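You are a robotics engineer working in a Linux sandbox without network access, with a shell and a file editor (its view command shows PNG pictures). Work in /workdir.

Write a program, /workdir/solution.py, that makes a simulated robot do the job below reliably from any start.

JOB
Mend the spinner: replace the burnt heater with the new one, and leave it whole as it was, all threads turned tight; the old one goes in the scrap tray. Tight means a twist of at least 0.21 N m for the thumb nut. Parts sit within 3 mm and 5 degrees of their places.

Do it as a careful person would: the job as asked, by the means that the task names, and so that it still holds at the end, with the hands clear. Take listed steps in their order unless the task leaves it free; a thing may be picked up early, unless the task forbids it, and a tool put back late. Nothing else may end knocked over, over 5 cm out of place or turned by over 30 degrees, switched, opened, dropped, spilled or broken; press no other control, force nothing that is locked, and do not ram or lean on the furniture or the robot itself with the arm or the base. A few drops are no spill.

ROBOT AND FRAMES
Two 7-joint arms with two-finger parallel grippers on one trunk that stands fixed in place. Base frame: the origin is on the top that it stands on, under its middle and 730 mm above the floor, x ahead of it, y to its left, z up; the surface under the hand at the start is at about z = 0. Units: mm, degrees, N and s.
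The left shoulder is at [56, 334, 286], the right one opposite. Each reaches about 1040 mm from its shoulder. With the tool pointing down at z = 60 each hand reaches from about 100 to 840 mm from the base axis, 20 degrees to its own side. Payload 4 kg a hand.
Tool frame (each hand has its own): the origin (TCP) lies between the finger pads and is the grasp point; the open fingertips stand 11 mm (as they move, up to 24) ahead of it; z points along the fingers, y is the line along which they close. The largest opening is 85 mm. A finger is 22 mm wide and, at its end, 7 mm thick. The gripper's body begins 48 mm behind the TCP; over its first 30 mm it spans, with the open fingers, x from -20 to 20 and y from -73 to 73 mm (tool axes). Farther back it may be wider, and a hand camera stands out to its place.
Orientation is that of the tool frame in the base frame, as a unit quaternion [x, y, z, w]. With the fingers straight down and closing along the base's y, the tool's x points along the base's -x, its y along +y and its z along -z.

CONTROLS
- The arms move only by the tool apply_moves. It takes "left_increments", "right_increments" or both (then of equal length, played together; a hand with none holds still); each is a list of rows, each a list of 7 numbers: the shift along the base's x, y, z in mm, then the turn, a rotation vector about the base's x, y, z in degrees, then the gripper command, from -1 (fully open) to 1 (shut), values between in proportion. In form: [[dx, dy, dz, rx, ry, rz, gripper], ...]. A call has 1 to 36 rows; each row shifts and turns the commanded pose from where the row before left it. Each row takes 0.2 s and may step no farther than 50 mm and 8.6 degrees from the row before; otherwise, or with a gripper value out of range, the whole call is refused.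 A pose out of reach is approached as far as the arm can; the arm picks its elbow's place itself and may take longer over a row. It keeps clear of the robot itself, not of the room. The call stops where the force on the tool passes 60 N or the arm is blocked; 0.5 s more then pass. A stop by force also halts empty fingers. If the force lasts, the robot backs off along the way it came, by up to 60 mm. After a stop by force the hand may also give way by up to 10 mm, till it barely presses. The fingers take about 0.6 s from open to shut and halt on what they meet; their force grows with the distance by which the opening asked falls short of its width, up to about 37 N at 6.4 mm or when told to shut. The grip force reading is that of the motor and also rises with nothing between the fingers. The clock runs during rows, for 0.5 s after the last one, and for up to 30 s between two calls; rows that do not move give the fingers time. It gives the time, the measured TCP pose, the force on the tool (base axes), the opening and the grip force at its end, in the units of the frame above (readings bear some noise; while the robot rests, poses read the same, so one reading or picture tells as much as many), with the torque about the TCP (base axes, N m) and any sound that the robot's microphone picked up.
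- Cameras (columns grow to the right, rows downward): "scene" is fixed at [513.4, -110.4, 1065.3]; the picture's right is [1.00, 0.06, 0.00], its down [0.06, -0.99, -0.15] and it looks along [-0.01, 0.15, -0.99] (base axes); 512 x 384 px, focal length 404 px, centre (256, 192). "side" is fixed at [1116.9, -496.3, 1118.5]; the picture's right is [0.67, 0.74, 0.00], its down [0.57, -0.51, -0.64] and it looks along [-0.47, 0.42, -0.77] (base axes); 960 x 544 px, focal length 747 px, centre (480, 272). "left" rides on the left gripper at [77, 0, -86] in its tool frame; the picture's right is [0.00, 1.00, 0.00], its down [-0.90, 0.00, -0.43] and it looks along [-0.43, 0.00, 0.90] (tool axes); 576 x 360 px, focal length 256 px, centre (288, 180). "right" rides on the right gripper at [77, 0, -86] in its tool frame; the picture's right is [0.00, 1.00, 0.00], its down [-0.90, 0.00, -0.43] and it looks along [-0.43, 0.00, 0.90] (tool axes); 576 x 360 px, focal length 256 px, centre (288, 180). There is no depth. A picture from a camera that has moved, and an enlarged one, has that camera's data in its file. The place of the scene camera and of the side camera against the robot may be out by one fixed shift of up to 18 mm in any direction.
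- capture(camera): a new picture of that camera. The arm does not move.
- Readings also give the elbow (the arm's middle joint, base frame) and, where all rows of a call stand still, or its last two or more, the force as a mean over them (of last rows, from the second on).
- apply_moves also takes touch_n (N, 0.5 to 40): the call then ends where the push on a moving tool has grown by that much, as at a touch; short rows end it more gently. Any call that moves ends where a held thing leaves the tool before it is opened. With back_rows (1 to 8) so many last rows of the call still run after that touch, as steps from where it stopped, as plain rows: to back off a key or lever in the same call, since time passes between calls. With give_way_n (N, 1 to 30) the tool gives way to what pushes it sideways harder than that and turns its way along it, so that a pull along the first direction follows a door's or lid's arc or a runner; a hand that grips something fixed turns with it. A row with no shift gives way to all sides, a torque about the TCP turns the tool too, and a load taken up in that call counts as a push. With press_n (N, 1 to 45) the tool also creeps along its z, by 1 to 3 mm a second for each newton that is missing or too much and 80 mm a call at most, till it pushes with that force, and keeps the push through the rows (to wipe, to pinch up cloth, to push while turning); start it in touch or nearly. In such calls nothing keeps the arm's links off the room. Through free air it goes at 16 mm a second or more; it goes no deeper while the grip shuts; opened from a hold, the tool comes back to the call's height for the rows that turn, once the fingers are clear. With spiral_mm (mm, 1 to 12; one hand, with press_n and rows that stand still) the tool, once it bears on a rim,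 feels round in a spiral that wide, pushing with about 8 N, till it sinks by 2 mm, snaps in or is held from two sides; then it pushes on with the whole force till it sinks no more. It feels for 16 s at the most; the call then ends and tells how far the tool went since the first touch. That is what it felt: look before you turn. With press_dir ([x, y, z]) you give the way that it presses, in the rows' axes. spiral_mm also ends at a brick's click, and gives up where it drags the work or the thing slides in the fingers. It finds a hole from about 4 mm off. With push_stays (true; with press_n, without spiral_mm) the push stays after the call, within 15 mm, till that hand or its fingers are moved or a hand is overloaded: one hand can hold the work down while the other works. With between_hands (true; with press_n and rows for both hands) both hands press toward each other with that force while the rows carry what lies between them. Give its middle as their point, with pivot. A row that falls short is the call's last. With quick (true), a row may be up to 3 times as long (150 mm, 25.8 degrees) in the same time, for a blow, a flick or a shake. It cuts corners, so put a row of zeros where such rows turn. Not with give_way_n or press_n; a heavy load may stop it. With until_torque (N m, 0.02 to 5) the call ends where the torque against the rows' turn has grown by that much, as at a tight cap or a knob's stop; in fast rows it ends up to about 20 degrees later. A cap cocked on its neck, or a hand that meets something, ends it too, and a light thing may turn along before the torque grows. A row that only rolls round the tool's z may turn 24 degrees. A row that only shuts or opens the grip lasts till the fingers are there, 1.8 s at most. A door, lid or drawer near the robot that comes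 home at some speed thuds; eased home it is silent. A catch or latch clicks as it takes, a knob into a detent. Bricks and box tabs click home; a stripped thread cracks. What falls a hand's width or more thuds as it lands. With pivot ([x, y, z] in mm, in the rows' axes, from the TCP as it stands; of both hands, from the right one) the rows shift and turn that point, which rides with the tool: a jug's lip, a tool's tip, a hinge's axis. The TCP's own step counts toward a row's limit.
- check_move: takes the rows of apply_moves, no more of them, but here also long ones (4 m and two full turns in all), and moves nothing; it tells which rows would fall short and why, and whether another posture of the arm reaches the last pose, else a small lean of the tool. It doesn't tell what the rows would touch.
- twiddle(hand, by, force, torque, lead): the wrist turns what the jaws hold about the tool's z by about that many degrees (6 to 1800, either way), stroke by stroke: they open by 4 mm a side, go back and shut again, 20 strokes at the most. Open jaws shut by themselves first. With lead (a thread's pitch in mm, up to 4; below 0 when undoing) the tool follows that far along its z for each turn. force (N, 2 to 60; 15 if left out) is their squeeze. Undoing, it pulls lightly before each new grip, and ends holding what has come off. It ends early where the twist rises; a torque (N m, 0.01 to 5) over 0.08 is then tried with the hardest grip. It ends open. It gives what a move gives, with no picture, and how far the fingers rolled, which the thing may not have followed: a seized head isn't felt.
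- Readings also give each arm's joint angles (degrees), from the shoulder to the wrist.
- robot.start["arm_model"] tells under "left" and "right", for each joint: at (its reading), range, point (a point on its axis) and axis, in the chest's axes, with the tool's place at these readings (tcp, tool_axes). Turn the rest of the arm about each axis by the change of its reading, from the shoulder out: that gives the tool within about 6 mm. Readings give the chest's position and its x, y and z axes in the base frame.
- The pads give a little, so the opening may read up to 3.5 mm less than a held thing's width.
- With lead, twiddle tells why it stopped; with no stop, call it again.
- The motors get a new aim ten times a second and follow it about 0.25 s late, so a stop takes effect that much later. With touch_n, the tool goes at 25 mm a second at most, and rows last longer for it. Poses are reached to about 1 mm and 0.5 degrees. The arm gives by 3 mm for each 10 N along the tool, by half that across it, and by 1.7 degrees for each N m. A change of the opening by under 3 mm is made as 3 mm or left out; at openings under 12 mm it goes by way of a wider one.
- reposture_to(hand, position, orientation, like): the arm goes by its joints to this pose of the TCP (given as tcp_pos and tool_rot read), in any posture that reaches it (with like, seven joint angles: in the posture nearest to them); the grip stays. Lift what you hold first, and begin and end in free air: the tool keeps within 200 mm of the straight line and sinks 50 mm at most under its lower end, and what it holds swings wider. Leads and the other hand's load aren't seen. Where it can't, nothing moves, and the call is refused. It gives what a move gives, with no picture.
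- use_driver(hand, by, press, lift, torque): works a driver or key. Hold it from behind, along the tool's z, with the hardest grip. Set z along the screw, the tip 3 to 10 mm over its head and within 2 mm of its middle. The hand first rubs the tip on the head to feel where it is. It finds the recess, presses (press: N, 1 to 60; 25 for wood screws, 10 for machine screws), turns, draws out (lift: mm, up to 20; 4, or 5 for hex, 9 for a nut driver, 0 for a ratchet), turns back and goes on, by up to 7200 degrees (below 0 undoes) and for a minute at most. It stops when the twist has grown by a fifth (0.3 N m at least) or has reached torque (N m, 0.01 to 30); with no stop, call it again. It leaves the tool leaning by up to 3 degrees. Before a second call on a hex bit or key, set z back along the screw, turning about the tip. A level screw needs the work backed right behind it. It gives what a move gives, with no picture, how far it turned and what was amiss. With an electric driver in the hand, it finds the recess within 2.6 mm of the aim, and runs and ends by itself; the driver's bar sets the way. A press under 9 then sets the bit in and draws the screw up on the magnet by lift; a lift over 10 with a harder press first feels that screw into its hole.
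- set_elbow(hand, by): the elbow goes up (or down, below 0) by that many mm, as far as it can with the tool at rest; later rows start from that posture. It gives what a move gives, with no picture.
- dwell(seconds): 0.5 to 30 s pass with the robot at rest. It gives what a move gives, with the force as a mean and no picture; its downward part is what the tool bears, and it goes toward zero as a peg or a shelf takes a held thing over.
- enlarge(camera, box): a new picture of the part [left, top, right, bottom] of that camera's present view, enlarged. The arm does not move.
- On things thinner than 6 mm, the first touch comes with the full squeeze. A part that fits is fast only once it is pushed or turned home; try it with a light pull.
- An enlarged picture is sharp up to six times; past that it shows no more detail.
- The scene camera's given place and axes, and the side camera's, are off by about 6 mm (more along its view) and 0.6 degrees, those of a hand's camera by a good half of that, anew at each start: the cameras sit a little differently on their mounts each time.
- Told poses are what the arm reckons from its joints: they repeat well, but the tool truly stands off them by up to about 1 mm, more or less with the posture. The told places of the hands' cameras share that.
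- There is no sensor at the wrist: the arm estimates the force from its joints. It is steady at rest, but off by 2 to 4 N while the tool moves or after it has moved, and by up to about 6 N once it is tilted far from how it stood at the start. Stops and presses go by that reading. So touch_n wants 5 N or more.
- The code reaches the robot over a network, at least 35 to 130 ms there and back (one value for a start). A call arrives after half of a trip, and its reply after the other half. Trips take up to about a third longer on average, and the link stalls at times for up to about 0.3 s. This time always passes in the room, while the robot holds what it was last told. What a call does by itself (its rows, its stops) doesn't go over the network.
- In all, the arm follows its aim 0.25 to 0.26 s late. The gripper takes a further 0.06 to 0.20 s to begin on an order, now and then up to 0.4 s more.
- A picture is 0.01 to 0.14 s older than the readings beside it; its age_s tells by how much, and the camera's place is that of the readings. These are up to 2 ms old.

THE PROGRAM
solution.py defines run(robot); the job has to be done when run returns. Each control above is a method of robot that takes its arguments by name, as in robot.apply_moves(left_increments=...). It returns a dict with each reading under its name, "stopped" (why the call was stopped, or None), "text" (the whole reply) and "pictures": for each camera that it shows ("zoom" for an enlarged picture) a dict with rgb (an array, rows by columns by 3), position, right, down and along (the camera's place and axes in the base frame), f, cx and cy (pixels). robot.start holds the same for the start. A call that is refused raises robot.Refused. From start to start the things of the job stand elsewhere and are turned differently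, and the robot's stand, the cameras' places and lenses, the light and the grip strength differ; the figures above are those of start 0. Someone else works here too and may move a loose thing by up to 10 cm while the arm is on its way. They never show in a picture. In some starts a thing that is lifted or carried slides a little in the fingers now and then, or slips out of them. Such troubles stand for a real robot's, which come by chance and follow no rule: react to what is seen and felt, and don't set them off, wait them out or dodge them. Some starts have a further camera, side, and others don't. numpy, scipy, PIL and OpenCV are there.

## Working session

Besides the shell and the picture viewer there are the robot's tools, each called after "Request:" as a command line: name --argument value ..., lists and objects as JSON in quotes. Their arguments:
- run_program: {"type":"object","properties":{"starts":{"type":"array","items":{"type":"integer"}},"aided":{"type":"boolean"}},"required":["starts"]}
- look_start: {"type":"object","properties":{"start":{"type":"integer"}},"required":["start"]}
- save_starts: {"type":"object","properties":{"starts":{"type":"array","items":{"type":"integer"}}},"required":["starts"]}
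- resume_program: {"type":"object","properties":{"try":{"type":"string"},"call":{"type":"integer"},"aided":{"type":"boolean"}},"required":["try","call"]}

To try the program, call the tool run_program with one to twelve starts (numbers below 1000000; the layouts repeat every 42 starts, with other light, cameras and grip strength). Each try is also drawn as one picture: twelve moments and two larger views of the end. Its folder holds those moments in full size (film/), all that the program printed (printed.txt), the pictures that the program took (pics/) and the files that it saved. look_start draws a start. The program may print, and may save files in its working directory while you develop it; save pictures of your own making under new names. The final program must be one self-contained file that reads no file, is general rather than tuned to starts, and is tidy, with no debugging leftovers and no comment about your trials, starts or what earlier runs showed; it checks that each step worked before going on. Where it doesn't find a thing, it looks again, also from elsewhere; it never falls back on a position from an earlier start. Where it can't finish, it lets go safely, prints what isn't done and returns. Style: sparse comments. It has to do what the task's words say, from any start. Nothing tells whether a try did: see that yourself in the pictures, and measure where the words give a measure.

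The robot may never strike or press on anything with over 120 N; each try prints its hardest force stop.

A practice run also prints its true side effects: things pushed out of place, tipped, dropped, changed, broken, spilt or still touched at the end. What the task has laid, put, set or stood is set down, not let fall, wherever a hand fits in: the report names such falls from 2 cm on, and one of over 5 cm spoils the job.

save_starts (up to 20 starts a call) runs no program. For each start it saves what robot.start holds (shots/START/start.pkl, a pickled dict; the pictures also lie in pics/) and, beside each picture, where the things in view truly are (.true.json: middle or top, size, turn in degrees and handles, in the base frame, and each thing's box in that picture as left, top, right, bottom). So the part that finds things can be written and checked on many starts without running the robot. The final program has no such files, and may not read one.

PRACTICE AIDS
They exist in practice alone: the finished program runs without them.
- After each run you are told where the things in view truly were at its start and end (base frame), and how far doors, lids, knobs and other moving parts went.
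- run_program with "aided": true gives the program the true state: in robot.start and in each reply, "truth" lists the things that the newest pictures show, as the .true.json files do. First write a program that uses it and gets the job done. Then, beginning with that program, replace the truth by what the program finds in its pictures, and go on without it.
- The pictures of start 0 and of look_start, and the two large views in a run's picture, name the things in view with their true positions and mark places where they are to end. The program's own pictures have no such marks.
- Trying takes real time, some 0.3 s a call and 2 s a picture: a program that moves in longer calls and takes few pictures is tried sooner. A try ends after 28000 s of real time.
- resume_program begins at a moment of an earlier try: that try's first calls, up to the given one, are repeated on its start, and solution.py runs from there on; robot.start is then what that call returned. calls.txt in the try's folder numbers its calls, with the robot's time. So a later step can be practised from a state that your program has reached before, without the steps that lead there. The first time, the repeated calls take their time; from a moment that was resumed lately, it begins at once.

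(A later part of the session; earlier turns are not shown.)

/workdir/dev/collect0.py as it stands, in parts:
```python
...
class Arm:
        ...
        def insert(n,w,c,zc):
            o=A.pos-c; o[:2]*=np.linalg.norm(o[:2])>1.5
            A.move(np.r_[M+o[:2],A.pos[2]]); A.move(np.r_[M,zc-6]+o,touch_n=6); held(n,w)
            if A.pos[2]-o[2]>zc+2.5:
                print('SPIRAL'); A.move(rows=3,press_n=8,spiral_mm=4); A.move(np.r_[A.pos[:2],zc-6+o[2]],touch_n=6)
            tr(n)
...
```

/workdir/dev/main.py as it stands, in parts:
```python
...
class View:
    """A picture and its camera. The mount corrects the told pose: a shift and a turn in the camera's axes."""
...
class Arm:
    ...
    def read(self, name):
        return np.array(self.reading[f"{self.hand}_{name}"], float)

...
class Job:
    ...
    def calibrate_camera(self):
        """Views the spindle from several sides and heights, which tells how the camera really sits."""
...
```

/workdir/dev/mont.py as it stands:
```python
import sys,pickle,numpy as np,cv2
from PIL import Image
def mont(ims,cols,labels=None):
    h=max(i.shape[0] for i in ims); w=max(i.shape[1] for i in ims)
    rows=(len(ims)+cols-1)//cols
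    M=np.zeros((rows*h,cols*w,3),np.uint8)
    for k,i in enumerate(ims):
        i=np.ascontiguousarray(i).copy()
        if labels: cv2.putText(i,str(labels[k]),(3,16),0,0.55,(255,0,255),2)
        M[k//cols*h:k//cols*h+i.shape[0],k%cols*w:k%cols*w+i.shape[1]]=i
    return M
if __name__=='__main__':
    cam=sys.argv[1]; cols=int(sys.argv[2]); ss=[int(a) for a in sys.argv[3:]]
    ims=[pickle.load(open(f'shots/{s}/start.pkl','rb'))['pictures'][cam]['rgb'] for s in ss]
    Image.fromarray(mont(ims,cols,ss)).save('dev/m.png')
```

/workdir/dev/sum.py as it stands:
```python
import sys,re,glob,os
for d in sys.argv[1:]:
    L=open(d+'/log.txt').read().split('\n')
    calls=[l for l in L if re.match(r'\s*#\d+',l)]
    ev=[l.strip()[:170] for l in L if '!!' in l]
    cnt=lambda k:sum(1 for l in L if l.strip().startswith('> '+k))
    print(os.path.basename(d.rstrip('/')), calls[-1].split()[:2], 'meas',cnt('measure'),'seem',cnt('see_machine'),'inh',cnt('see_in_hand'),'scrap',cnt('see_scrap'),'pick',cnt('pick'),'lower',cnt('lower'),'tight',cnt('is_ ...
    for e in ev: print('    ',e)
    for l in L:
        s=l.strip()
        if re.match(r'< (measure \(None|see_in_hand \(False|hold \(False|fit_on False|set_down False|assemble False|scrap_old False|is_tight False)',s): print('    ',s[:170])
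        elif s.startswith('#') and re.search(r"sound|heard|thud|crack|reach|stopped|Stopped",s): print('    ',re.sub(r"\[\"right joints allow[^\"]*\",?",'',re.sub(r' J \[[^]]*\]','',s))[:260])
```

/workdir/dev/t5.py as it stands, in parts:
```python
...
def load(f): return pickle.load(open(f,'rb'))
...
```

Request:
run_program --starts '[38,5,11,27,4,18,22,8,31,37,13,20]' --aided true

```text
start 38: the program ran to its end; ended at 535 s after 275 calls; force stops 0; side effects: none; picture: runs/015_start38/film.png
truly, at the start (base frame, mm): hire floss maker middle [197.0, -155.0, 58.0], turned -39.0 degrees; new heater middle [90.0, 134.0, 17.0], turned -16.0 degrees; spinner lid middle [197.0, -155.0, 92.0], turned -39.0 degrees; thumb nut middle [197.0, -155.0, 114.0], turned -39.0 degrees; burnt heater middle [197.0, -155.0, 71.0], turned -39.0 degrees; scrap tray top [522.0, -353.0, 4.0], turned -54.0 degrees; favour jar lid middle [435.0, 81.0, 81.0], turned 135.0 degrees; floss maker leaflet middle [660.0, -165.0, 133.0], turned -44.0 degrees; scrap tray middle [522.0, -353.0, 11.0], turned -54.0 degrees; favour jar middle [435.0, 81.0, 43.0], turned 135.0 degrees
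truly, at the end (base frame, mm): hire floss maker middle [198.0, -154.0, 58.0], turned -39.0 degrees; new heater middle [198.0, -154.0, 71.0], turned -51.0 degrees; spinner lid middle [198.0, -155.0, 92.0], turned -134.0 degrees; thumb nut middle [198.0, -154.0, 113.0], turned -13.0 degrees; burnt heater middle [522.0, -355.0, 17.0], turned -93.0 degrees; scrap tray top [522.0, -353.0, 4.0], turned -54.0 degrees; favour jar lid middle [435.0, 81.0, 81.0], turned 135.0 degrees; favour jar middle [435.0, 81.0, 43.0], turned 135.0 degrees; spares tray middle [91.0, 138.0, 11.0], turned -16.0 degrees; kraft party bag middle [322.0, 194.0, 59.0]
Stopped: the thumb nut is not down on the lid. Not done: check the spinner.

start 5: the program ran to its end; ended at 510 s after 253 calls; force stops 0; side effects: none; picture: runs/015_start5/film.png
truly, at the start (base frame, mm): hire floss maker middle [263.0, -206.0, 58.0], turned -52.0 degrees; new heater middle [156.0, 116.0, 17.0], turned -26.0 degrees; spinner lid middle [263.0, -206.0, 92.0], turned -52.0 degrees; thumb nut middle [263.0, -206.0, 114.0], turned -52.0 degrees; burnt heater middle [263.0, -206.0, 71.0], turned -52.0 degrees; scrap tray top [614.0, -377.0, 4.0], turned -80.0 degrees; favour jar lid middle [506.0, 81.0, 81.0], turned 135.0 degrees; floss maker leaflet middle [713.0, -123.0, 133.0], turned -46.0 degrees; favour jar middle [506.0, 81.0, 43.0], turned 135.0 degrees; kraft party bag middle [392.0, 194.0, 59.0]; scrap tray middle [614.0, -377.0, 11.0], turned -80.0 degrees
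truly, at the end (base frame, mm): hire floss maker middle [264.0, -206.0, 58.0], turned -52.0 degrees; new heater middle [264.0, -206.0, 71.0], turned -73.0 degrees; spinner lid middle [264.0, -206.0, 92.0], turned -147.0 degrees; thumb nut middle [264.0, -206.0, 113.0], turned -4.0 degrees; burnt heater middle [614.0, -377.0, 17.0], turned -88.0 degrees; scrap tray top [614.0, -377.0, 4.0], turned -80.0 degrees; favour jar lid middle [506.0, 81.0, 81.0], turned 135.0 degrees
The spinner is mended.

start 11: the program ran to its end; ended at 564 s after 295 calls; force stops 0; side effects: none; picture: runs/015_start11/film.png
truly, at the start (base frame, mm): hire floss maker middle [273.0, -193.0, 58.0], turned -25.0 degrees; new heater middle [139.0, 73.0, 17.0], turned -66.0 degrees; spinner lid middle [273.0, -193.0, 92.0], turned -25.0 degrees; thumb nut middle [273.0, -193.0, 114.0], turned -25.0 degrees; burnt heater middle [273.0, -193.0, 71.0], turned -25.0 degrees; scrap tray top [584.0, -328.0, 4.0], turned -35.0 degrees; favour jar lid middle [506.0, 81.0, 81.0], turned 135.0 degrees; favour jar middle [506.0, 81.0, 43.0], turned 135.0 degrees; floss maker leaflet middle [700.0, -117.0, 133.0], turned -46.0 degrees; kraft party bag middle [392.0, 194.0, 59.0]; scrap tray middle [584.0, -328.0, 11.0], turned -35.0 degrees
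truly, at the end (base frame, mm): hire floss maker middle [273.0, -193.0, 58.0], turned -25.0 degrees; new heater middle [273.0, -193.0, 71.0], turned -111.0 degrees; spinner lid middle [273.0, -193.0, 92.0], turned -43.0 degrees; thumb nut middle [273.0, -193.0, 113.0], turned 20.0 degrees; burnt heater middle [584.0, -328.0, 17.0], turned -53.0 degrees; scrap tray top [584.0, -328.0, 4.0], turned -35.0 degrees; kraft party bag middle [392.0, 194.0, 59.0]; spares tray middle [143.0, 75.0, 11.0], turned -66.0 degrees; favour jar lid middle [506.0, 81.0, 81.0], turned 135.0 degrees; favour jar middle [506.0, 81.0, 43.0], turned 135.0 degrees; scrap tray middle [584.0, -328.0, 11.0], turned -35.0 degrees
The spinner is mended.

start 27: the program ran to its end; ended at 538 s after 277 calls; force stops 0; side effects: none; picture: runs/015_start27/film.png
truly, at the start (base frame, mm): hire floss maker middle [270.0, -187.0, 58.0], turned -47.0 degrees; new heater middle [162.0, 118.0, 17.0], turned -78.0 degrees; spinner lid middle [270.0, -187.0, 92.0], turned -47.0 degrees; thumb nut middle [270.0, -187.0, 114.0], turned -47.0 degrees; burnt heater middle [270.0, -187.0, 71.0], turned -47.0 degrees; scrap tray top [523.0, -409.0, 4.0], turned -18.0 degrees; favour jar lid middle [470.0, 46.0, 81.0], turned 135.0 degrees; favour jar middle [470.0, 46.0, 43.0], turned 135.0 degrees; scrap tray middle [523.0, -409.0, 11.0], turned -18.0 degrees; kraft party bag middle [357.0, 159.0, 59.0]; floss maker leaflet middle [742.0, -242.0, 133.0], turned -47.0 degrees
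truly, at the end (base frame, mm): hire floss maker middle [270.0, -187.0, 58.0], turned -47.0 degrees; new heater middle [270.0, -186.0, 71.0], turned -121.0 degrees; spinner lid middle [269.0, -187.0, 92.0], turned 142.0 degrees; thumb nut middle [270.0, -187.0, 113.0], turned -1.0 degrees; burnt heater middle [523.0, -410.0, 17.0], turned -91.0 degrees; scrap tray top [523.0, -409.0, 4.0], turned -18.0 degrees; favour jar lid middle [470.0, 46.0, 81.0], turned 135.0 degrees; favour jar middle [470.0, 46.0, 43.0], turned 135.0 degrees; kraft party bag middle [357.0, 159.0, 59.0]; spares tray middle [166.0, 118.0, 11.0], turned -78.0 degrees; scrap tray middle [523.0, -409.0, 11.0], turned -18.0 degrees
The spinner is mended.

start 4: the program ran to its end; ended at 513 s after 253 calls; force stops 0; side effects: none; picture: runs/015_start4/film.png
truly, at the start (base frame, mm): hire floss maker middle [267.0, -136.0, 58.0], turned -81.0 degrees; new heater middle [312.0, 228.0, 17.0], turned -104.0 degrees; spinner lid middle [267.0, -136.0, 92.0], turned -81.0 degrees; thumb nut middle [267.0, -136.0, 114.0], turned -81.0 degrees; burnt heater middle [267.0, -136.0, 71.0], turned -81.0 degrees; scrap tray top [340.0, -461.0, 4.0], turned -93.0 degrees; favour jar lid middle [565.0, -50.0, 81.0], turned 90.0 degrees; floss maker leaflet middle [543.0, -354.0, 133.0], turned -89.0 degrees; favour jar middle [565.0, -50.0, 43.0], turned 90.0 degrees; kraft party bag middle [565.0, 110.0, 59.0]; scrap tray middle [340.0, -461.0, 11.0], turned -93.0 degrees
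truly, at the end (base frame, mm): hire floss maker middle [267.0, -136.0, 58.0], turned -81.0 degrees; new heater middle [267.0, -137.0, 71.0], turned -126.0 degrees; spinner lid middle [267.0, -136.0, 92.0], turned 121.0 degrees; thumb nut middle [267.0, -136.0, 113.0], turned -46.0 degrees; burnt heater middle [340.0, -461.0, 17.0], turned -149.0 degrees; scrap tray top [340.0, -461.0, 4.0], turned -93.0 degrees; favour jar lid middle [565.0, -50.0, 81.0], turned 90.0 degrees; floss maker leaflet middle [543.0, -354.0, 133.0], turned -89.0 degrees; favour jar middle [565.0, -50.0, 43.0], turned 90.0 degrees; scrap tray middle [340.0, -461.0, 11.0], turned -93.0 degrees
The spinner is mended.

start 18: the program ran to its end; ended at 118 s after 79 calls; force stops 0; side effects: none; picture: runs/015_start18/film.png
truly, at the start (base frame, mm): hire floss maker middle [302.0, -127.0, 58.0], turned -89.0 degrees; new heater middle [287.0, 234.0, 17.0], turned -112.0 degrees; spinner lid middle [302.0, -127.0, 92.0], turned -89.0 degrees; thumb nut middle [302.0, -127.0, 114.0], turned -89.0 degrees; burnt heater middle [302.0, -127.0, 71.0], turned -89.0 degrees; scrap tray top [349.0, -394.0, 4.0], turned -98.0 degrees; favour jar lid middle [565.0, -50.0, 81.0], turned 90.0 degrees; kraft party bag middle [565.0, 110.0, 59.0]; favour jar middle [565.0, -50.0, 43.0], turned 90.0 degrees; floss maker leaflet middle [547.0, -442.0, 133.0], turned -91.0 degrees; scrap tray middle [349.0, -394.0, 11.0], turned -98.0 degrees; spares tray middle [291.0, 233.0, 11.0], turned -112.0 degrees
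truly, at the end (base frame, mm): hire floss maker middle [302.0, -127.0, 58.0], turned -89.0 degrees; new heater middle [287.0, 234.0, 17.0], turned -112.0 degrees; spinner lid middle [302.0, -127.0, 92.0], turned -89.0 degrees; thumb nut middle [302.0, -127.0, 114.0], turned -89.0 degrees; burnt heater middle [302.0, -127.0, 71.0], turned -89.0 degrees; scrap tray top [349.0, -394.0, 4.0], turned -98.0 degrees; favour jar lid middle [565.0, -50.0, 81.0], turned 90.0 degrees; favour jar middle [565.0, -50.0, 43.0], turned 90.0 degrees; scrap tray middle [349.0, -394.0, 11.0], turned -98.0 degrees; favour box middle [412.0, 630.0, 33.0], turned 3.0 degrees; kraft party bag middle [565.0, 110.0, 59.0]
Stopped: the spinner could not be seen clearly. Not done: find the machine and the trays; undo the thumb nut; put the thumb nut aside; take the lid off; put the burnt heater in the scrap tray; fit the new heater; put the lid on; put the thumb nut on; tighten the thumb nut; check the spinner.

start 22: the program ran to its end; ended at 527 s after 266 calls; force stops 0; side effects: none; picture: runs/015_start22/film.png
truly, at the start (base frame, mm): hire floss maker middle [253.0, -128.0, 58.0], turned -101.0 degrees; new heater middle [311.0, 242.0, 17.0], turned -86.0 degrees; spinner lid middle [253.0, -128.0, 92.0], turned -101.0 degrees; thumb nut middle [253.0, -128.0, 114.0], turned -101.0 degrees; burnt heater middle [253.0, -128.0, 71.0], turned -101.0 degrees; scrap tray top [270.0, -409.0, 4.0], turned -106.0 degrees; favour jar lid middle [565.0, -50.0, 81.0], turned 90.0 degrees; floss maker leaflet middle [543.0, -396.0, 133.0], turned -86.0 degrees; kraft party bag middle [565.0, 110.0, 59.0]; favour jar middle [565.0, -50.0, 43.0], turned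 90.0 degrees; scrap tray middle [270.0, -409.0, 11.0], turned -106.0 degrees
truly, at the end (base frame, mm): hire floss maker middle [253.0, -128.0, 58.0], turned -101.0 degrees; new heater middle [254.0, -127.0, 71.0], turned -106.0 degrees; spinner lid middle [253.0, -127.0, 92.0], turned 101.0 degrees; thumb nut middle [253.0, -128.0, 113.0], turned -52.0 degrees; burnt heater middle [271.0, -408.0, 17.0], turned -168.0 degrees; scrap tray top [270.0, -409.0, 4.0], turned -106.0 degrees; favour jar lid middle [565.0, -50.0, 81.0], turned 90.0 degrees; scrap tray middle [270.0, -409.0, 11.0], turned -106.0 degrees; favour jar middle [565.0, -50.0, 43.0], turned 90.0 degrees; favour box middle [412.0, 630.0, 33.0], turned 3.0 degrees; floss maker leaflet middle [543.0, -396.0, 133.0], turned -86.0 degrees
The spinner is mended.

start 8: the program ran to its end; ended at 518 s after 257 calls; force stops 0; side effects: none; picture: runs/015_start8/film.png
truly, at the start (base frame, mm): hire floss maker middle [438.0, 7.0, 58.0], turned 14.0 degrees; new heater middle [148.0, 159.0, 17.0], turned 0.0 degrees; spinner lid middle [438.0, 7.0, 92.0], turned 14.0 degrees; thumb nut middle [438.0, 7.0, 114.0], turned 14.0 degrees; burnt heater middle [438.0, 7.0, 71.0], turned 14.0 degrees; scrap tray top [828.0, 30.0, 4.0], turned 4.0 degrees; favour jar lid middle [400.0, 315.0, 81.0], turned -180.0 degrees; favour jar middle [400.0, 315.0, 43.0], turned -180.0 degrees; kraft party bag middle [240.0, 315.0, 59.0]; floss maker leaflet middle [685.0, 302.0, 133.0], turned 3.0 degrees; spares tray middle [148.0, 163.0, 11.0], turned 0.0 degrees
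truly, at the end (base frame, mm): hire floss maker middle [438.0, 7.0, 58.0], turned 14.0 degrees; new heater middle [438.0, 7.0, 71.0], turned -37.0 degrees; spinner lid middle [438.0, 7.0, 92.0], turned -151.0 degrees; thumb nut middle [438.0, 7.0, 113.0], turned 62.0 degrees; burnt heater middle [828.0, 30.0, 17.0], turned -3.0 degrees; scrap tray top [828.0, 30.0, 4.0], turned 4.0 degrees; favour jar lid middle [400.0, 315.0, 81.0], turned -180.0 degrees; kraft party bag middle [240.0, 315.0, 59.0]; favour jar middle [400.0, 315.0, 43.0], turned -180.0 degrees; floss maker leaflet middle [685.0, 302.0, 133.0], turned 3.0 degrees; spares tray middle [148.0, 163.0, 11.0], turned 0.0 degrees
The spinner is mended.

start 31: the program ran to its end; ended at 542 s after 284 calls; force stops 0; side effects: none; picture: runs/015_start31/film.png
truly, at the start (base frame, mm): hire floss maker middle [442.0, -13.0, 58.0], turned -33.0 degrees; new heater middle [164.0, 169.0, 17.0], turned 2.0 degrees; spinner lid middle [442.0, -13.0, 92.0], turned -33.0 degrees; thumb nut middle [442.0, -13.0, 114.0], turned -33.0 degrees; burnt heater middle [442.0, -13.0, 71.0], turned -33.0 degrees; scrap tray top [829.0, 40.0, 4.0], turned -5.0 degrees; favour jar lid middle [400.0, 315.0, 81.0], turned -180.0 degrees; kraft party bag middle [240.0, 315.0, 59.0]; favour jar middle [400.0, 315.0, 43.0], turned -180.0 degrees; spares tray middle [164.0, 173.0, 11.0], turned 2.0 degrees
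truly, at the end (base frame, mm): hire floss maker middle [442.0, -13.0, 58.0], turned -33.0 degrees; new heater middle [442.0, -13.0, 71.0], turned -36.0 degrees; spinner lid middle [441.0, -13.0, 92.0], turned 163.0 degrees; thumb nut middle [442.0, -13.0, 113.0], turned 156.0 degrees; burnt heater middle [830.0, 41.0, 17.0], turned -48.0 degrees; scrap tray top [828.0, 42.0, 4.0], turned -5.0 degrees; favour jar lid middle [400.0, 315.0, 81.0], turned -180.0 degrees; kraft party bag middle [240.0, 315.0, 59.0]; favour jar middle [400.0, 315.0, 43.0], turned -180.0 degrees; spares tray middle [164.0, 173.0, 11.0], turned 2.0 degrees
the thumb nut slipped out of the fingers
The spinner is mended.

start 37: the program ran to its end; ended at 122 s after 81 calls; force stops 0; side effects: none; picture: runs/015_start37/film.png
truly, at the start (base frame, mm): hire floss maker middle [474.0, 16.0, 58.0], turned 15.0 degrees; new heater middle [148.0, 18.0, 17.0], turned -4.0 degrees; spinner lid middle [474.0, 16.0, 92.0], turned 15.0 degrees; thumb nut middle [474.0, 16.0, 114.0], turned 15.0 degrees; burnt heater middle [474.0, 16.0, 71.0], turned 15.0 degrees; scrap tray top [811.0, 109.0, 4.0], turned 16.0 degrees; favour jar lid middle [400.0, 315.0, 81.0], turned -180.0 degrees; favour jar middle [400.0, 315.0, 43.0], turned -180.0 degrees; kraft party bag middle [240.0, 315.0, 59.0]; spares tray middle [148.0, 22.0, 11.0], turned -4.0 degrees
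truly, at the end (base frame, mm): hire floss maker middle [474.0, 16.0, 58.0], turned 15.0 degrees; new heater middle [148.0, 18.0, 17.0], turned -4.0 degrees; spinner lid middle [474.0, 16.0, 92.0], turned 15.0 degrees; thumb nut middle [474.0, 16.0, 114.0], turned 15.0 degrees; burnt heater middle [474.0, 16.0, 71.0], turned 15.0 degrees; scrap tray top [811.0, 109.0, 4.0], turned 16.0 degrees; favour jar lid middle [400.0, 315.0, 81.0], turned -180.0 degrees; favour jar middle [400.0, 315.0, 43.0], turned -180.0 degrees; kraft party bag middle [240.0, 315.0, 59.0]; spares tray middle [148.0, 22.0, 11.0], turned -4.0 degrees
Stopped: the spinner could not be seen clearly. Not done: find the machine and the trays; undo the thumb nut; put the thumb nut aside; take the lid off; put the burnt heater in the scrap tray; fit the new heater; put the lid on; put the thumb nut on; tighten the thumb nut; check the spinner.

start 13: the program ran to its end; ended at 529 s after 255 calls; force stops 0; side effects: none; picture: runs/015_start13/film.png
truly, at the start (base frame, mm): hire floss maker middle [441.0, -58.0, 58.0], turned 16.0 degrees; new heater middle [156.0, 41.0, 17.0], turned -19.0 degrees; spinner lid middle [441.0, -58.0, 92.0], turned 16.0 degrees; thumb nut middle [441.0, -58.0, 114.0], turned 16.0 degrees; burnt heater middle [441.0, -58.0, 71.0], turned 16.0 degrees; scrap tray top [708.0, 58.0, 4.0], turned -12.0 degrees; favour jar lid middle [400.0, 315.0, 81.0], turned -180.0 degrees; favour jar middle [400.0, 315.0, 43.0], turned -180.0 degrees; kraft party bag middle [240.0, 315.0, 59.0]; floss maker leaflet middle [671.0, 289.0, 133.0], turned -4.0 degrees; spares tray middle [157.0, 45.0, 11.0], turned -19.0 degrees; scrap tray middle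 [708.0, 58.0, 11.0], turned -12.0 degrees
truly, at the end (base frame, mm): hire floss maker middle [441.0, -58.0, 58.0], turned 16.0 degrees; new heater middle [441.0, -58.0, 71.0], turned -59.0 degrees; spinner lid middle [441.0, -58.0, 92.0], turned -146.0 degrees; thumb nut middle [441.0, -58.0, 113.0], turned 66.0 degrees; burnt heater middle [706.0, 55.0, 17.0], turned 12.0 degrees; scrap tray top [708.0, 58.0, 4.0], turned -12.0 degrees; favour jar lid middle [400.0, 315.0, 81.0], turned -180.0 degrees; kraft party bag middle [240.0, 315.0, 59.0]; scrap tray middle [708.0, 58.0, 11.0], turned -12.0 degrees; spares tray middle [157.0, 45.0, 11.0], turned -19.0 degrees; favour jar middle [400.0, 315.0, 43.0], turned -180.0 degrees
The spinner is mended.

start 20: the program ran to its end; ended at 520 s after 254 calls; force stops 0; side effects: none; picture: runs/015_start20/film.png
truly, at the start (base frame, mm): hire floss maker middle [428.0, -80.0, 58.0], turned 19.0 degrees; new heater middle [160.0, 98.0, 17.0], turned 12.0 degrees; spinner lid middle [428.0, -80.0, 92.0], turned 19.0 degrees; thumb nut middle [428.0, -80.0, 114.0], turned 19.0 degrees; burnt heater middle [428.0, -80.0, 71.0], turned 19.0 degrees; scrap tray top [754.0, 27.0, 4.0], turned 25.0 degrees; favour jar lid middle [400.0, 315.0, 81.0], turned -180.0 degrees; kraft party bag middle [240.0, 315.0, 59.0]; favour jar middle [400.0, 315.0, 43.0], turned -180.0 degrees; spares tray middle [159.0, 102.0, 11.0], turned 12.0 degrees
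truly, at the end (base frame, mm): hire floss maker middle [428.0, -80.0, 58.0], turned 19.0 degrees; new heater middle [427.0, -80.0, 71.0], turned -30.0 degrees; spinner lid middle [427.0, -79.0, 92.0], turned -144.0 degrees; thumb nut middle [428.0, -80.0, 113.0], turned 69.0 degrees; burnt heater middle [757.0, 29.0, 17.0], turned 12.0 degrees; scrap tray top [754.0, 27.0, 4.0], turned 25.0 degrees; favour jar lid middle [400.0, 315.0, 81.0], turned -180.0 degrees; kraft party bag middle [240.0, 315.0, 59.0]; favour jar middle [400.0, 315.0, 43.0], turned -180.0 degrees; spares tray middle [159.0, 102.0, 11.0], turned 12.0 degrees
The spinner is mended.
```

```bash
cd /workdir; sed -i 's/sound|heard|thud|crack|reach|stopped|Stopped/sound|heard|thud|crack|reach|blocked|left the|leaves/' dev/sum.py; python3 dev/sum.py runs/015_start*
```

```text
015_start11 ['#295', 't564'] meas 10 seem 4 inh 7 scrap 2 pick 5 lower 7 tight 1 The spinner is mended.
     #3 t6 appl   -> [408.1, -475.3, 420.0] F [1.3, 0.0, -1.1] Mz 0.02 w 85.1 0.0 ['left hand out of reach, approached as far as the arm can: row 9 (row 9: joint 7 at its end (1 is at the shoulder); short by 6.0 mm and 0.0 degrees)', "left joints allow a turn about
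015_start13 ['#255', 't528'] meas 10 seem 3 inh 6 scrap 2 pick 5 lower 6 tight 1 The spinner is mended.
015_start18 ['#79', 't118'] meas 0 seem 0 inh 0 scrap 0 pick 0 lower 0 tight 0 Stopped: the spinner could not be seen clearly. Not done: find the machine and the trays; undo the thumb nut; put the thumb nut aside; take the lid of
     !!EXC calibrate_camera Trouble('the spinner could not be seen clearly')
     !!EXC survey Trouble('the spinner could not be seen clearly')
015_start20 ['#254', 't520'] meas 10 seem 3 inh 6 scrap 2 pick 5 lower 6 tight 1 The spinner is mended.
015_start22 ['#266', 't527'] meas 10 seem 4 inh 7 scrap 2 pick 5 lower 7 tight 1 The spinner is mended.
     !!MOVED favour box [412. 630.  33.] [492. 631.  33.]
     !!MOVED favour box [492. 631.  33.] [412. 630.  33.]
     !!MOVED favour box [412. 630.  33.] [492. 631.  33.]
     !!MOVED favour box [492. 631.  33.] [412. 630.  33.]
015_start27 ['#277', 't538'] meas 10 seem 5 inh 8 scrap 2 pick 5 lower 8 tight 1 The spinner is mended.
015_start31 ['#284', 't542'] meas 11 seem 4 inh 7 scrap 2 pick 6 lower 7 tight 1 the thumb nut slipped out of the fingers | The spinner is mended.
     !!EXC set_down Slipped('the thumb nut slipped out of the fingers')
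     !!EXC park Slipped('the thumb nut slipped out of the fingers')
015_start37 ['#81', 't122'] meas 0 seem 0 inh 0 scrap 0 pick 0 lower 0 tight 0 Stopped: the spinner could not be seen clearly. Not done: find the machine and the trays; undo the thumb nut; put the thumb nut aside; take the lid of
     !!EXC calibrate_camera Trouble('the spinner could not be seen clearly')
     !!EXC survey Trouble('the spinner could not be seen clearly')
015_start38 ['#275', 't535'] meas 10 seem 5 inh 8 scrap 2 pick 5 lower 8 tight 1 Stopped: the thumb nut is not down on the lid. Not done: check the spinner.
     !!EXC check_whole Trouble('the thumb nut is not down on the lid')
015_start4 ['#253', 't513'] meas 10 seem 3 inh 6 scrap 2 pick 5 lower 6 tight 1 The spinner is mended.
     #1 t1 appl   -> [392.3, -376.6, 345.1] F [0.0, 0.1, -0.1] Mz 0.02 w 85.1 0.0 ['left hand out of reach, approached as far as the arm can: row 3 (row 3: joint 6 at its end (1 is at the shoulder); short by 19.0 mm and 0.0 degrees)', "left joints allow a turn abou
015_start5 ['#253', 't510'] meas 10 seem 3 inh 6 scrap 2 pick 5 lower 6 tight 1 The spinner is mended.
     !!MOVED favour box [-83. 454.  33.] [-28. 511.  33.]
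     #1 t1 appl   -> [406.4, -477.7, 368.0] F [-0.1, 0.0, 0.1] Mz -0.01 w 85.2 0.1 ['left hand out of reach, approached as far as the arm can: row 3 (row 3: joint 6 at its end (1 is at the shoulder); short by 26.0 mm and 0.0 degrees)', "left joints allow a turn abo
015_start8 ['#257', 't518'] meas 10 seem 3 inh 6 scrap 2 pick 5 lower 6 tight 1 The spinner is mended.
     !!MOVED favour box [-280.  162.   33.] [-281.  242.   33.]
```

```bash
cd /workdir; cat > dev/lg.sh <<'E'
sed -E 's/ J \[[^]]*\]//; s/"right joints allow[^"]*",? ?//; s/ \[\]$//; s/the force on the tool changed by as much as was asked.*/TOUCH/; s/ +/ /g' $1/log.txt | grep -v -E '^ ?\[ ?-?[01]\., ' | cut -c1-${2:-190}
E
sh dev/lg.sh runs/015_start18 | grep -v '^ #' | sed -n 1,75p; echo; sh dev/lg.sh runs/015_start37 | grep -E 'calibrate|fit_rings' | head -40
```

```text
 > survey
 > find_machine
 . match_rings [ 287. -125.7 0. ] 0.89
 . match_rings [ 301.5 -125.7 0. ] 0.60
 . match_rings [ 301.5 -125.7 0. ] 0.42
 . match_rings [ 301.5 -122.8 0. ] 0.70
 pic 1 {'camera': 'right'}
 . match_rings [ 301.5 -128.6 0. ] 0.77
 < find_machine (([ 301.5, -128.6, 0. ]), '', 'TRUE', ([ 302., -127., 58.]))
 > calibrate_camera
 pic 2 {'camera': 'right'}
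 . match_rings [ 301.5 -128.6 0. ] 0.77
 . fit_rings [ 300. -129. -9.3] tilt 0.0 seen 0.90
 pic 3 {'camera': 'right'}
 . match_rings [ 304.4 -117. 0. ] 0.62
 . fit_rings [ 304.3 -116.6 2.2] tilt 0.0 seen 0.22
 pic 4 {'camera': 'right'}
 . match_rings [ 307.4 -125.7 0. ] 0.61
 . fit_rings [ 308.5 -125.1 -3.4] tilt 0.0 seen 0.24
 pic 5 {'camera': 'right'}
 . match_rings [ 313.2 -125.7 0. ] 0.41
 . fit_rings [ 314. -125.8 1.7] tilt 0.0 seen 0.15
 pic 6 {'camera': 'right', 'box': [167, 120, 372, 248]}
 . match_rings [ 302.2 -128.9 0. ] 0.60
 . fit_rings [ 300.1 -123.3 -10.2] tilt 0.0 seen 0.85
 pic 7 {'camera': 'right'}
 . match_rings [ 298.6 -114. 0. ] 0.34
 pic 8 {'camera': 'right'}
 . match_rings [ 313.2 -131.5 0. ] 0.39
 . fit_rings [ 313.2 -132. -0. ] tilt 0.0 seen 0.11
 pic 9 {'camera': 'right', 'box': [198, 111, 406, 241]}
 . match_rings [ 302.9 -125.1 0. ] 0.63
 . fit_rings [ 298.4 -128.8 -10.2] tilt 0.0 seen 0.92
 . fit_rings [ 302.3 -125.9 0. ] tilt 0.0 seen 0.91
 . fit_rings [ 303.6 -125.5 0. ] tilt 0.0 seen 0.81
 . fit_rings [ 302.4 -126.3 0. ] tilt 0.0 seen 0.81
 . fit_rings [ 301.9 -126.1 0. ] tilt 0.0 seen 0.69
 . fit_rings [ 302.3 -126.5 0. ] tilt 0.0 seen 0.86
 . fit_rings [ 302.1 -126.4 0. ] tilt 0.0 seen 0.75
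 . fit_rings [ 302.1 -126.4 0. ] tilt 0.0 seen 0.93
 . calibrate worst 1.67
 pic 10 {'camera': 'right'}
 . match_rings [ 301.5 -128.6 0. ] 0.77
 . fit_rings [ 301.9 -128.8 -9.5] tilt 0.0 seen 0.87
 pic 11 {'camera': 'right'}
 . match_rings [ 298.6 -117. 0. ] 0.57
 . fit_rings [ 297.5 -115.2 -1.9] tilt 0.0 seen 0.18
 pic 12 {'camera': 'right'}
 . match_rings [ 301.5 -122.8 0. ] 0.66
 . fit_rings [ 297.9 -124. -9.1] tilt 0.0 seen 0.92
 pic 13 {'camera': 'right'}
 . match_rings [ 313.2 -122.8 0. ] 0.40
 . fit_rings [ 312.5 -122.1 0.6] tilt 0.0 seen 0.10
 pic 14 {'camera': 'right', 'box': [165, 115, 372, 244]}
 . match_rings [ 302.9 -128.6 0. ] 0.63
 . fit_rings [ 298.5 -124. -10.7] tilt 0.0 seen 0.90
 pic 15 {'camera': 'right'}
 . match_rings [ 295.7 -114. 0. ] 0.37
 . fit_rings [ 295.8 -113.2 -0.6] tilt 0.0 seen 0.10
 pic 16 {'camera': 'right', 'box': [205, 111, 413, 241]}
 . match_rings [ 298.3 -126.3 0. ] 0.52
 . fit_rings [ 304.3 -126.3 -9.9] tilt 0.0 seen 0.76
 pic 17 {'camera': 'right'}
 . match_rings [ 316.1 -125.7 0. ] 0.36
 . fit_rings [ 314.8 -127. 0.5] tilt 0.0 seen 0.10
 pic 18 {'camera': 'right', 'box': [201, 108, 410, 239]}
 . match_rings [ 303.8 -123.8 0. ] 0.35
 . fit_rings [ 300.9 -126.9 -5.5] tilt 0.0 seen 0.52
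 . fit_rings [ 302.4 -125.8 0. ] tilt 0.0 seen 0.90
 . fit_rings [ 303.5 -125.5 0. ] tilt 0.0 seen 0.76
 . fit_rings [ 302.7 -125.8 0. ] tilt 0.0 seen 0.89
 . fit_rings [ 302. -125.9 0. ] tilt 0.0 seen 0.74
 . fit_rings [ 302.3 -126.5 0. ] tilt 0.0 seen 0.91
 . fit_rings [ 302.1 -125.7 0. ] tilt 0.0 seen 0.75
 . fit_rings [ 302.2 -126.3 0. ] tilt 0.0 seen 0.85

 > calibrate_camera
 . fit_rings [469. 20.2 -8.2] tilt 0.0 seen 0.67
 . fit_rings [466.7 10.3 1.3] tilt 0.0 seen 0.38
 . fit_rings [477.1 17.2 1.8] tilt 0.0 seen 0.47
 . fit_rings [480.3 19.1 1.6] tilt 0.0 seen 0.37
 . fit_rings [480.4 16.4 7.6] tilt 0.0 seen 0.87
 . fit_rings [472.4 9.6 1.6] tilt 0.0 seen 0.37
 . fit_rings [470.2 11.7 7.7] tilt 0.0 seen 0.88
 . fit_rings [468.1 18.8 4. ] tilt 0.0 seen 0.24
 . fit_rings [472. 21.2 7.8] tilt 0.0 seen 0.91
 . fit_rings [475.9 14.2 0. ] tilt 0.0 seen 0.42
 . fit_rings [476.2 16.4 0. ] tilt 0.0 seen 0.50
 . fit_rings [473.6 15. 0. ] tilt 0.0 seen 0.42
 . fit_rings [474.3 16.8 0. ] tilt 0.0 seen 0.36
 . fit_rings [474.4 16.6 0. ] tilt 0.0 seen 0.35
 . fit_rings [474.2 16.4 0. ] tilt 0.0 seen 0.37
 . fit_rings [474.5 16.5 0. ] tilt 0.0 seen 0.37
 . fit_rings [474.2 16.5 0. ] tilt 0.0 seen 0.37
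 . fit_rings [474.6 16.4 0. ] tilt 0.0 seen 0.37
 . calibrate worst 2.82
 . fit_rings [468. 15.4 -0.7] tilt 0.0 seen 0.54
 . fit_rings [476.8 7.6 -0.6] tilt 0.0 seen 0.38
 . fit_rings [476.5 19.7 -3.6] tilt 0.0 seen 0.53
 . fit_rings [478.4 21.1 1.7] tilt 0.0 seen 0.35
 . fit_rings [479.7 18.8 7.7] tilt 0.0 seen 0.90
 . fit_rings [475. 9.1 1.5] tilt 0.0 seen 0.38
 . fit_rings [472.3 10.1 7.6] tilt 0.0 seen 0.88
 . fit_rings [467.6 15.7 3.9] tilt 0.0 seen 0.26
 . fit_rings [469.9 19.7 7.7] tilt 0.0 seen 0.91
 . fit_rings [474.8 14.9 0. ] tilt 0.0 seen 0.39
 . fit_rings [473.3 17.8 0. ] tilt 0.0 seen 0.43
 . fit_rings [474.4 16.6 0. ] tilt 0.0 seen 0.42
 . fit_rings [474.6 16.1 0. ] tilt 0.0 seen 0.33
 . fit_rings [474.2 16.6 0. ] tilt 0.0 seen 0.36
 . fit_rings [473.7 16.2 0. ] tilt 0.0 seen 0.22
 . fit_rings [474.5 16.5 0. ] tilt 0.0 seen 0.44
 . fit_rings [474.3 16.9 0. ] tilt 0.0 seen 0.37
 . fit_rings [474.4 16.3 0. ] tilt 0.0 seen 0.41
 . calibrate worst inf
 . fit_rings [467.4 14.2 -8.3] tilt 0.0 seen 0.55
```

```bash
cd /workdir; cat dev/mp.py; cat > dev/c1.py <<'E'
import sys,glob,pickle,numpy as np
sys.path.insert(0,'dev')
from main import *
np.set_printoptions(precision=2,suppress=True,linewidth=200)
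import re
for d in sorted(glob.glob('runs/015_start*')):
    L=open(d+'/log.txt').read()
    m=re.search(r'< calibrate_camera.*',L)
    fs=sorted(glob.glob(d+'/p0*calibrate*.pkl'))
    p=pickle.load(open(fs[0],'rb'))['pic']
    v=View(p)
    tcp=re.search(r'-> (\[[^]]*\])[^\n]*\n\s*pic 2 ',L)
    last=pickle.load(open(sorted(glob.glob(d+'/p0*.pkl'))[-1],'rb'))
    print(d[-7:],'f %.1f'%p['f'],p['cx'],p['cy'],p['rgb'].shape,'shift',v.tool_pos-np.array(eval(tcp.group(1))) if tcp else None, last['mount'])
E
python3 dev/c1.py; python3 dev/mp.py 3 runs/015_start18/p00[25689]*.pkl runs/015_start37/p00[2569]*.pkl
```

```text
import sys,pickle,glob,os
sys.path.insert(0,'dev')
from mont import mont
import numpy as np, cv2
cols=int(sys.argv[1]); fs=sys.argv[2:]
ims=[cv2.resize(np.array(pickle.load(open(f,'rb'))['pic']['rgb']),(576,360)) for f in fs]
cv2.imwrite("dev/m.png",mont(ims,cols,[f.split('runs/')[-1] for f in fs])[...,::-1])
start11 f 255.9 288.0 180.0 (360, 576, 3) shift [-0.32  0.74  0.51] [ 3.68 -2.37  4.48  0.15  0.28  0.05]
start13 f 255.9 288.0 180.0 (360, 576, 3) shift [ 0.78 -0.74 -0.27] [ 0.19  0.66 -4.43 -0.12  0.11  0.11]
start18 f 255.9 288.0 180.0 (360, 576, 3) shift [-1.95 -0.7  -1.63] [0. 0. 0. 0. 0. 0.]
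start20 f 255.9 288.0 180.0 (360, 576, 3) shift [-0.63 -0.35 -0.06] [-0.58 -2.16 -0.72 -0.04 -0.32  0.07]
start22 f 255.9 288.0 180.0 (360, 576, 3) shift [ 0.84 -0.83 -0.06] [ 2.56  0.87 -3.54 -0.14  0.05  0.15]
start27 f 255.9 288.0 180.0 (360, 576, 3) shift [-1.09  0.12  0.02] [ 0.12 -0.46  1.66  0.46 -0.15 -0.22]
start31 f 255.9 288.0 180.0 (360, 576, 3) shift [-0.48 -0.78 -0.59] [ 1.04 -2.21  1.67 -0.07 -0.06 -0.26]
start37 f 255.9 288.0 180.0 (360, 576, 3) shift [ 0.38 -0.33  0.06] [0. 0. 0. 0. 0. 0.]
start38 f 255.9 288.0 180.0 (360, 576, 3) shift [-0.06 -0.93  0.06] [-2.1   1.95 -4.36 -0.26  0.2  -1.27]
_start4 f 255.9 288.0 180.0 (360, 576, 3) shift [-0.28 -0.34  0.33] [-0.91 -0.3  -3.6  -0.8  -0.24 -0.11]
_start5 f 255.9 288.0 180.0 (360, 576, 3) shift [0.53 0.61 0.57] [ 1.08 -2.06 -4.43  0.06 -0.04  0.42]
_start8 f 255.9 288.0 180.0 (360, 576, 3) shift [-0.45  1.27 -0.38] [ 2.24 -5.83 -0.22  0.26  0.06  0.06]
```

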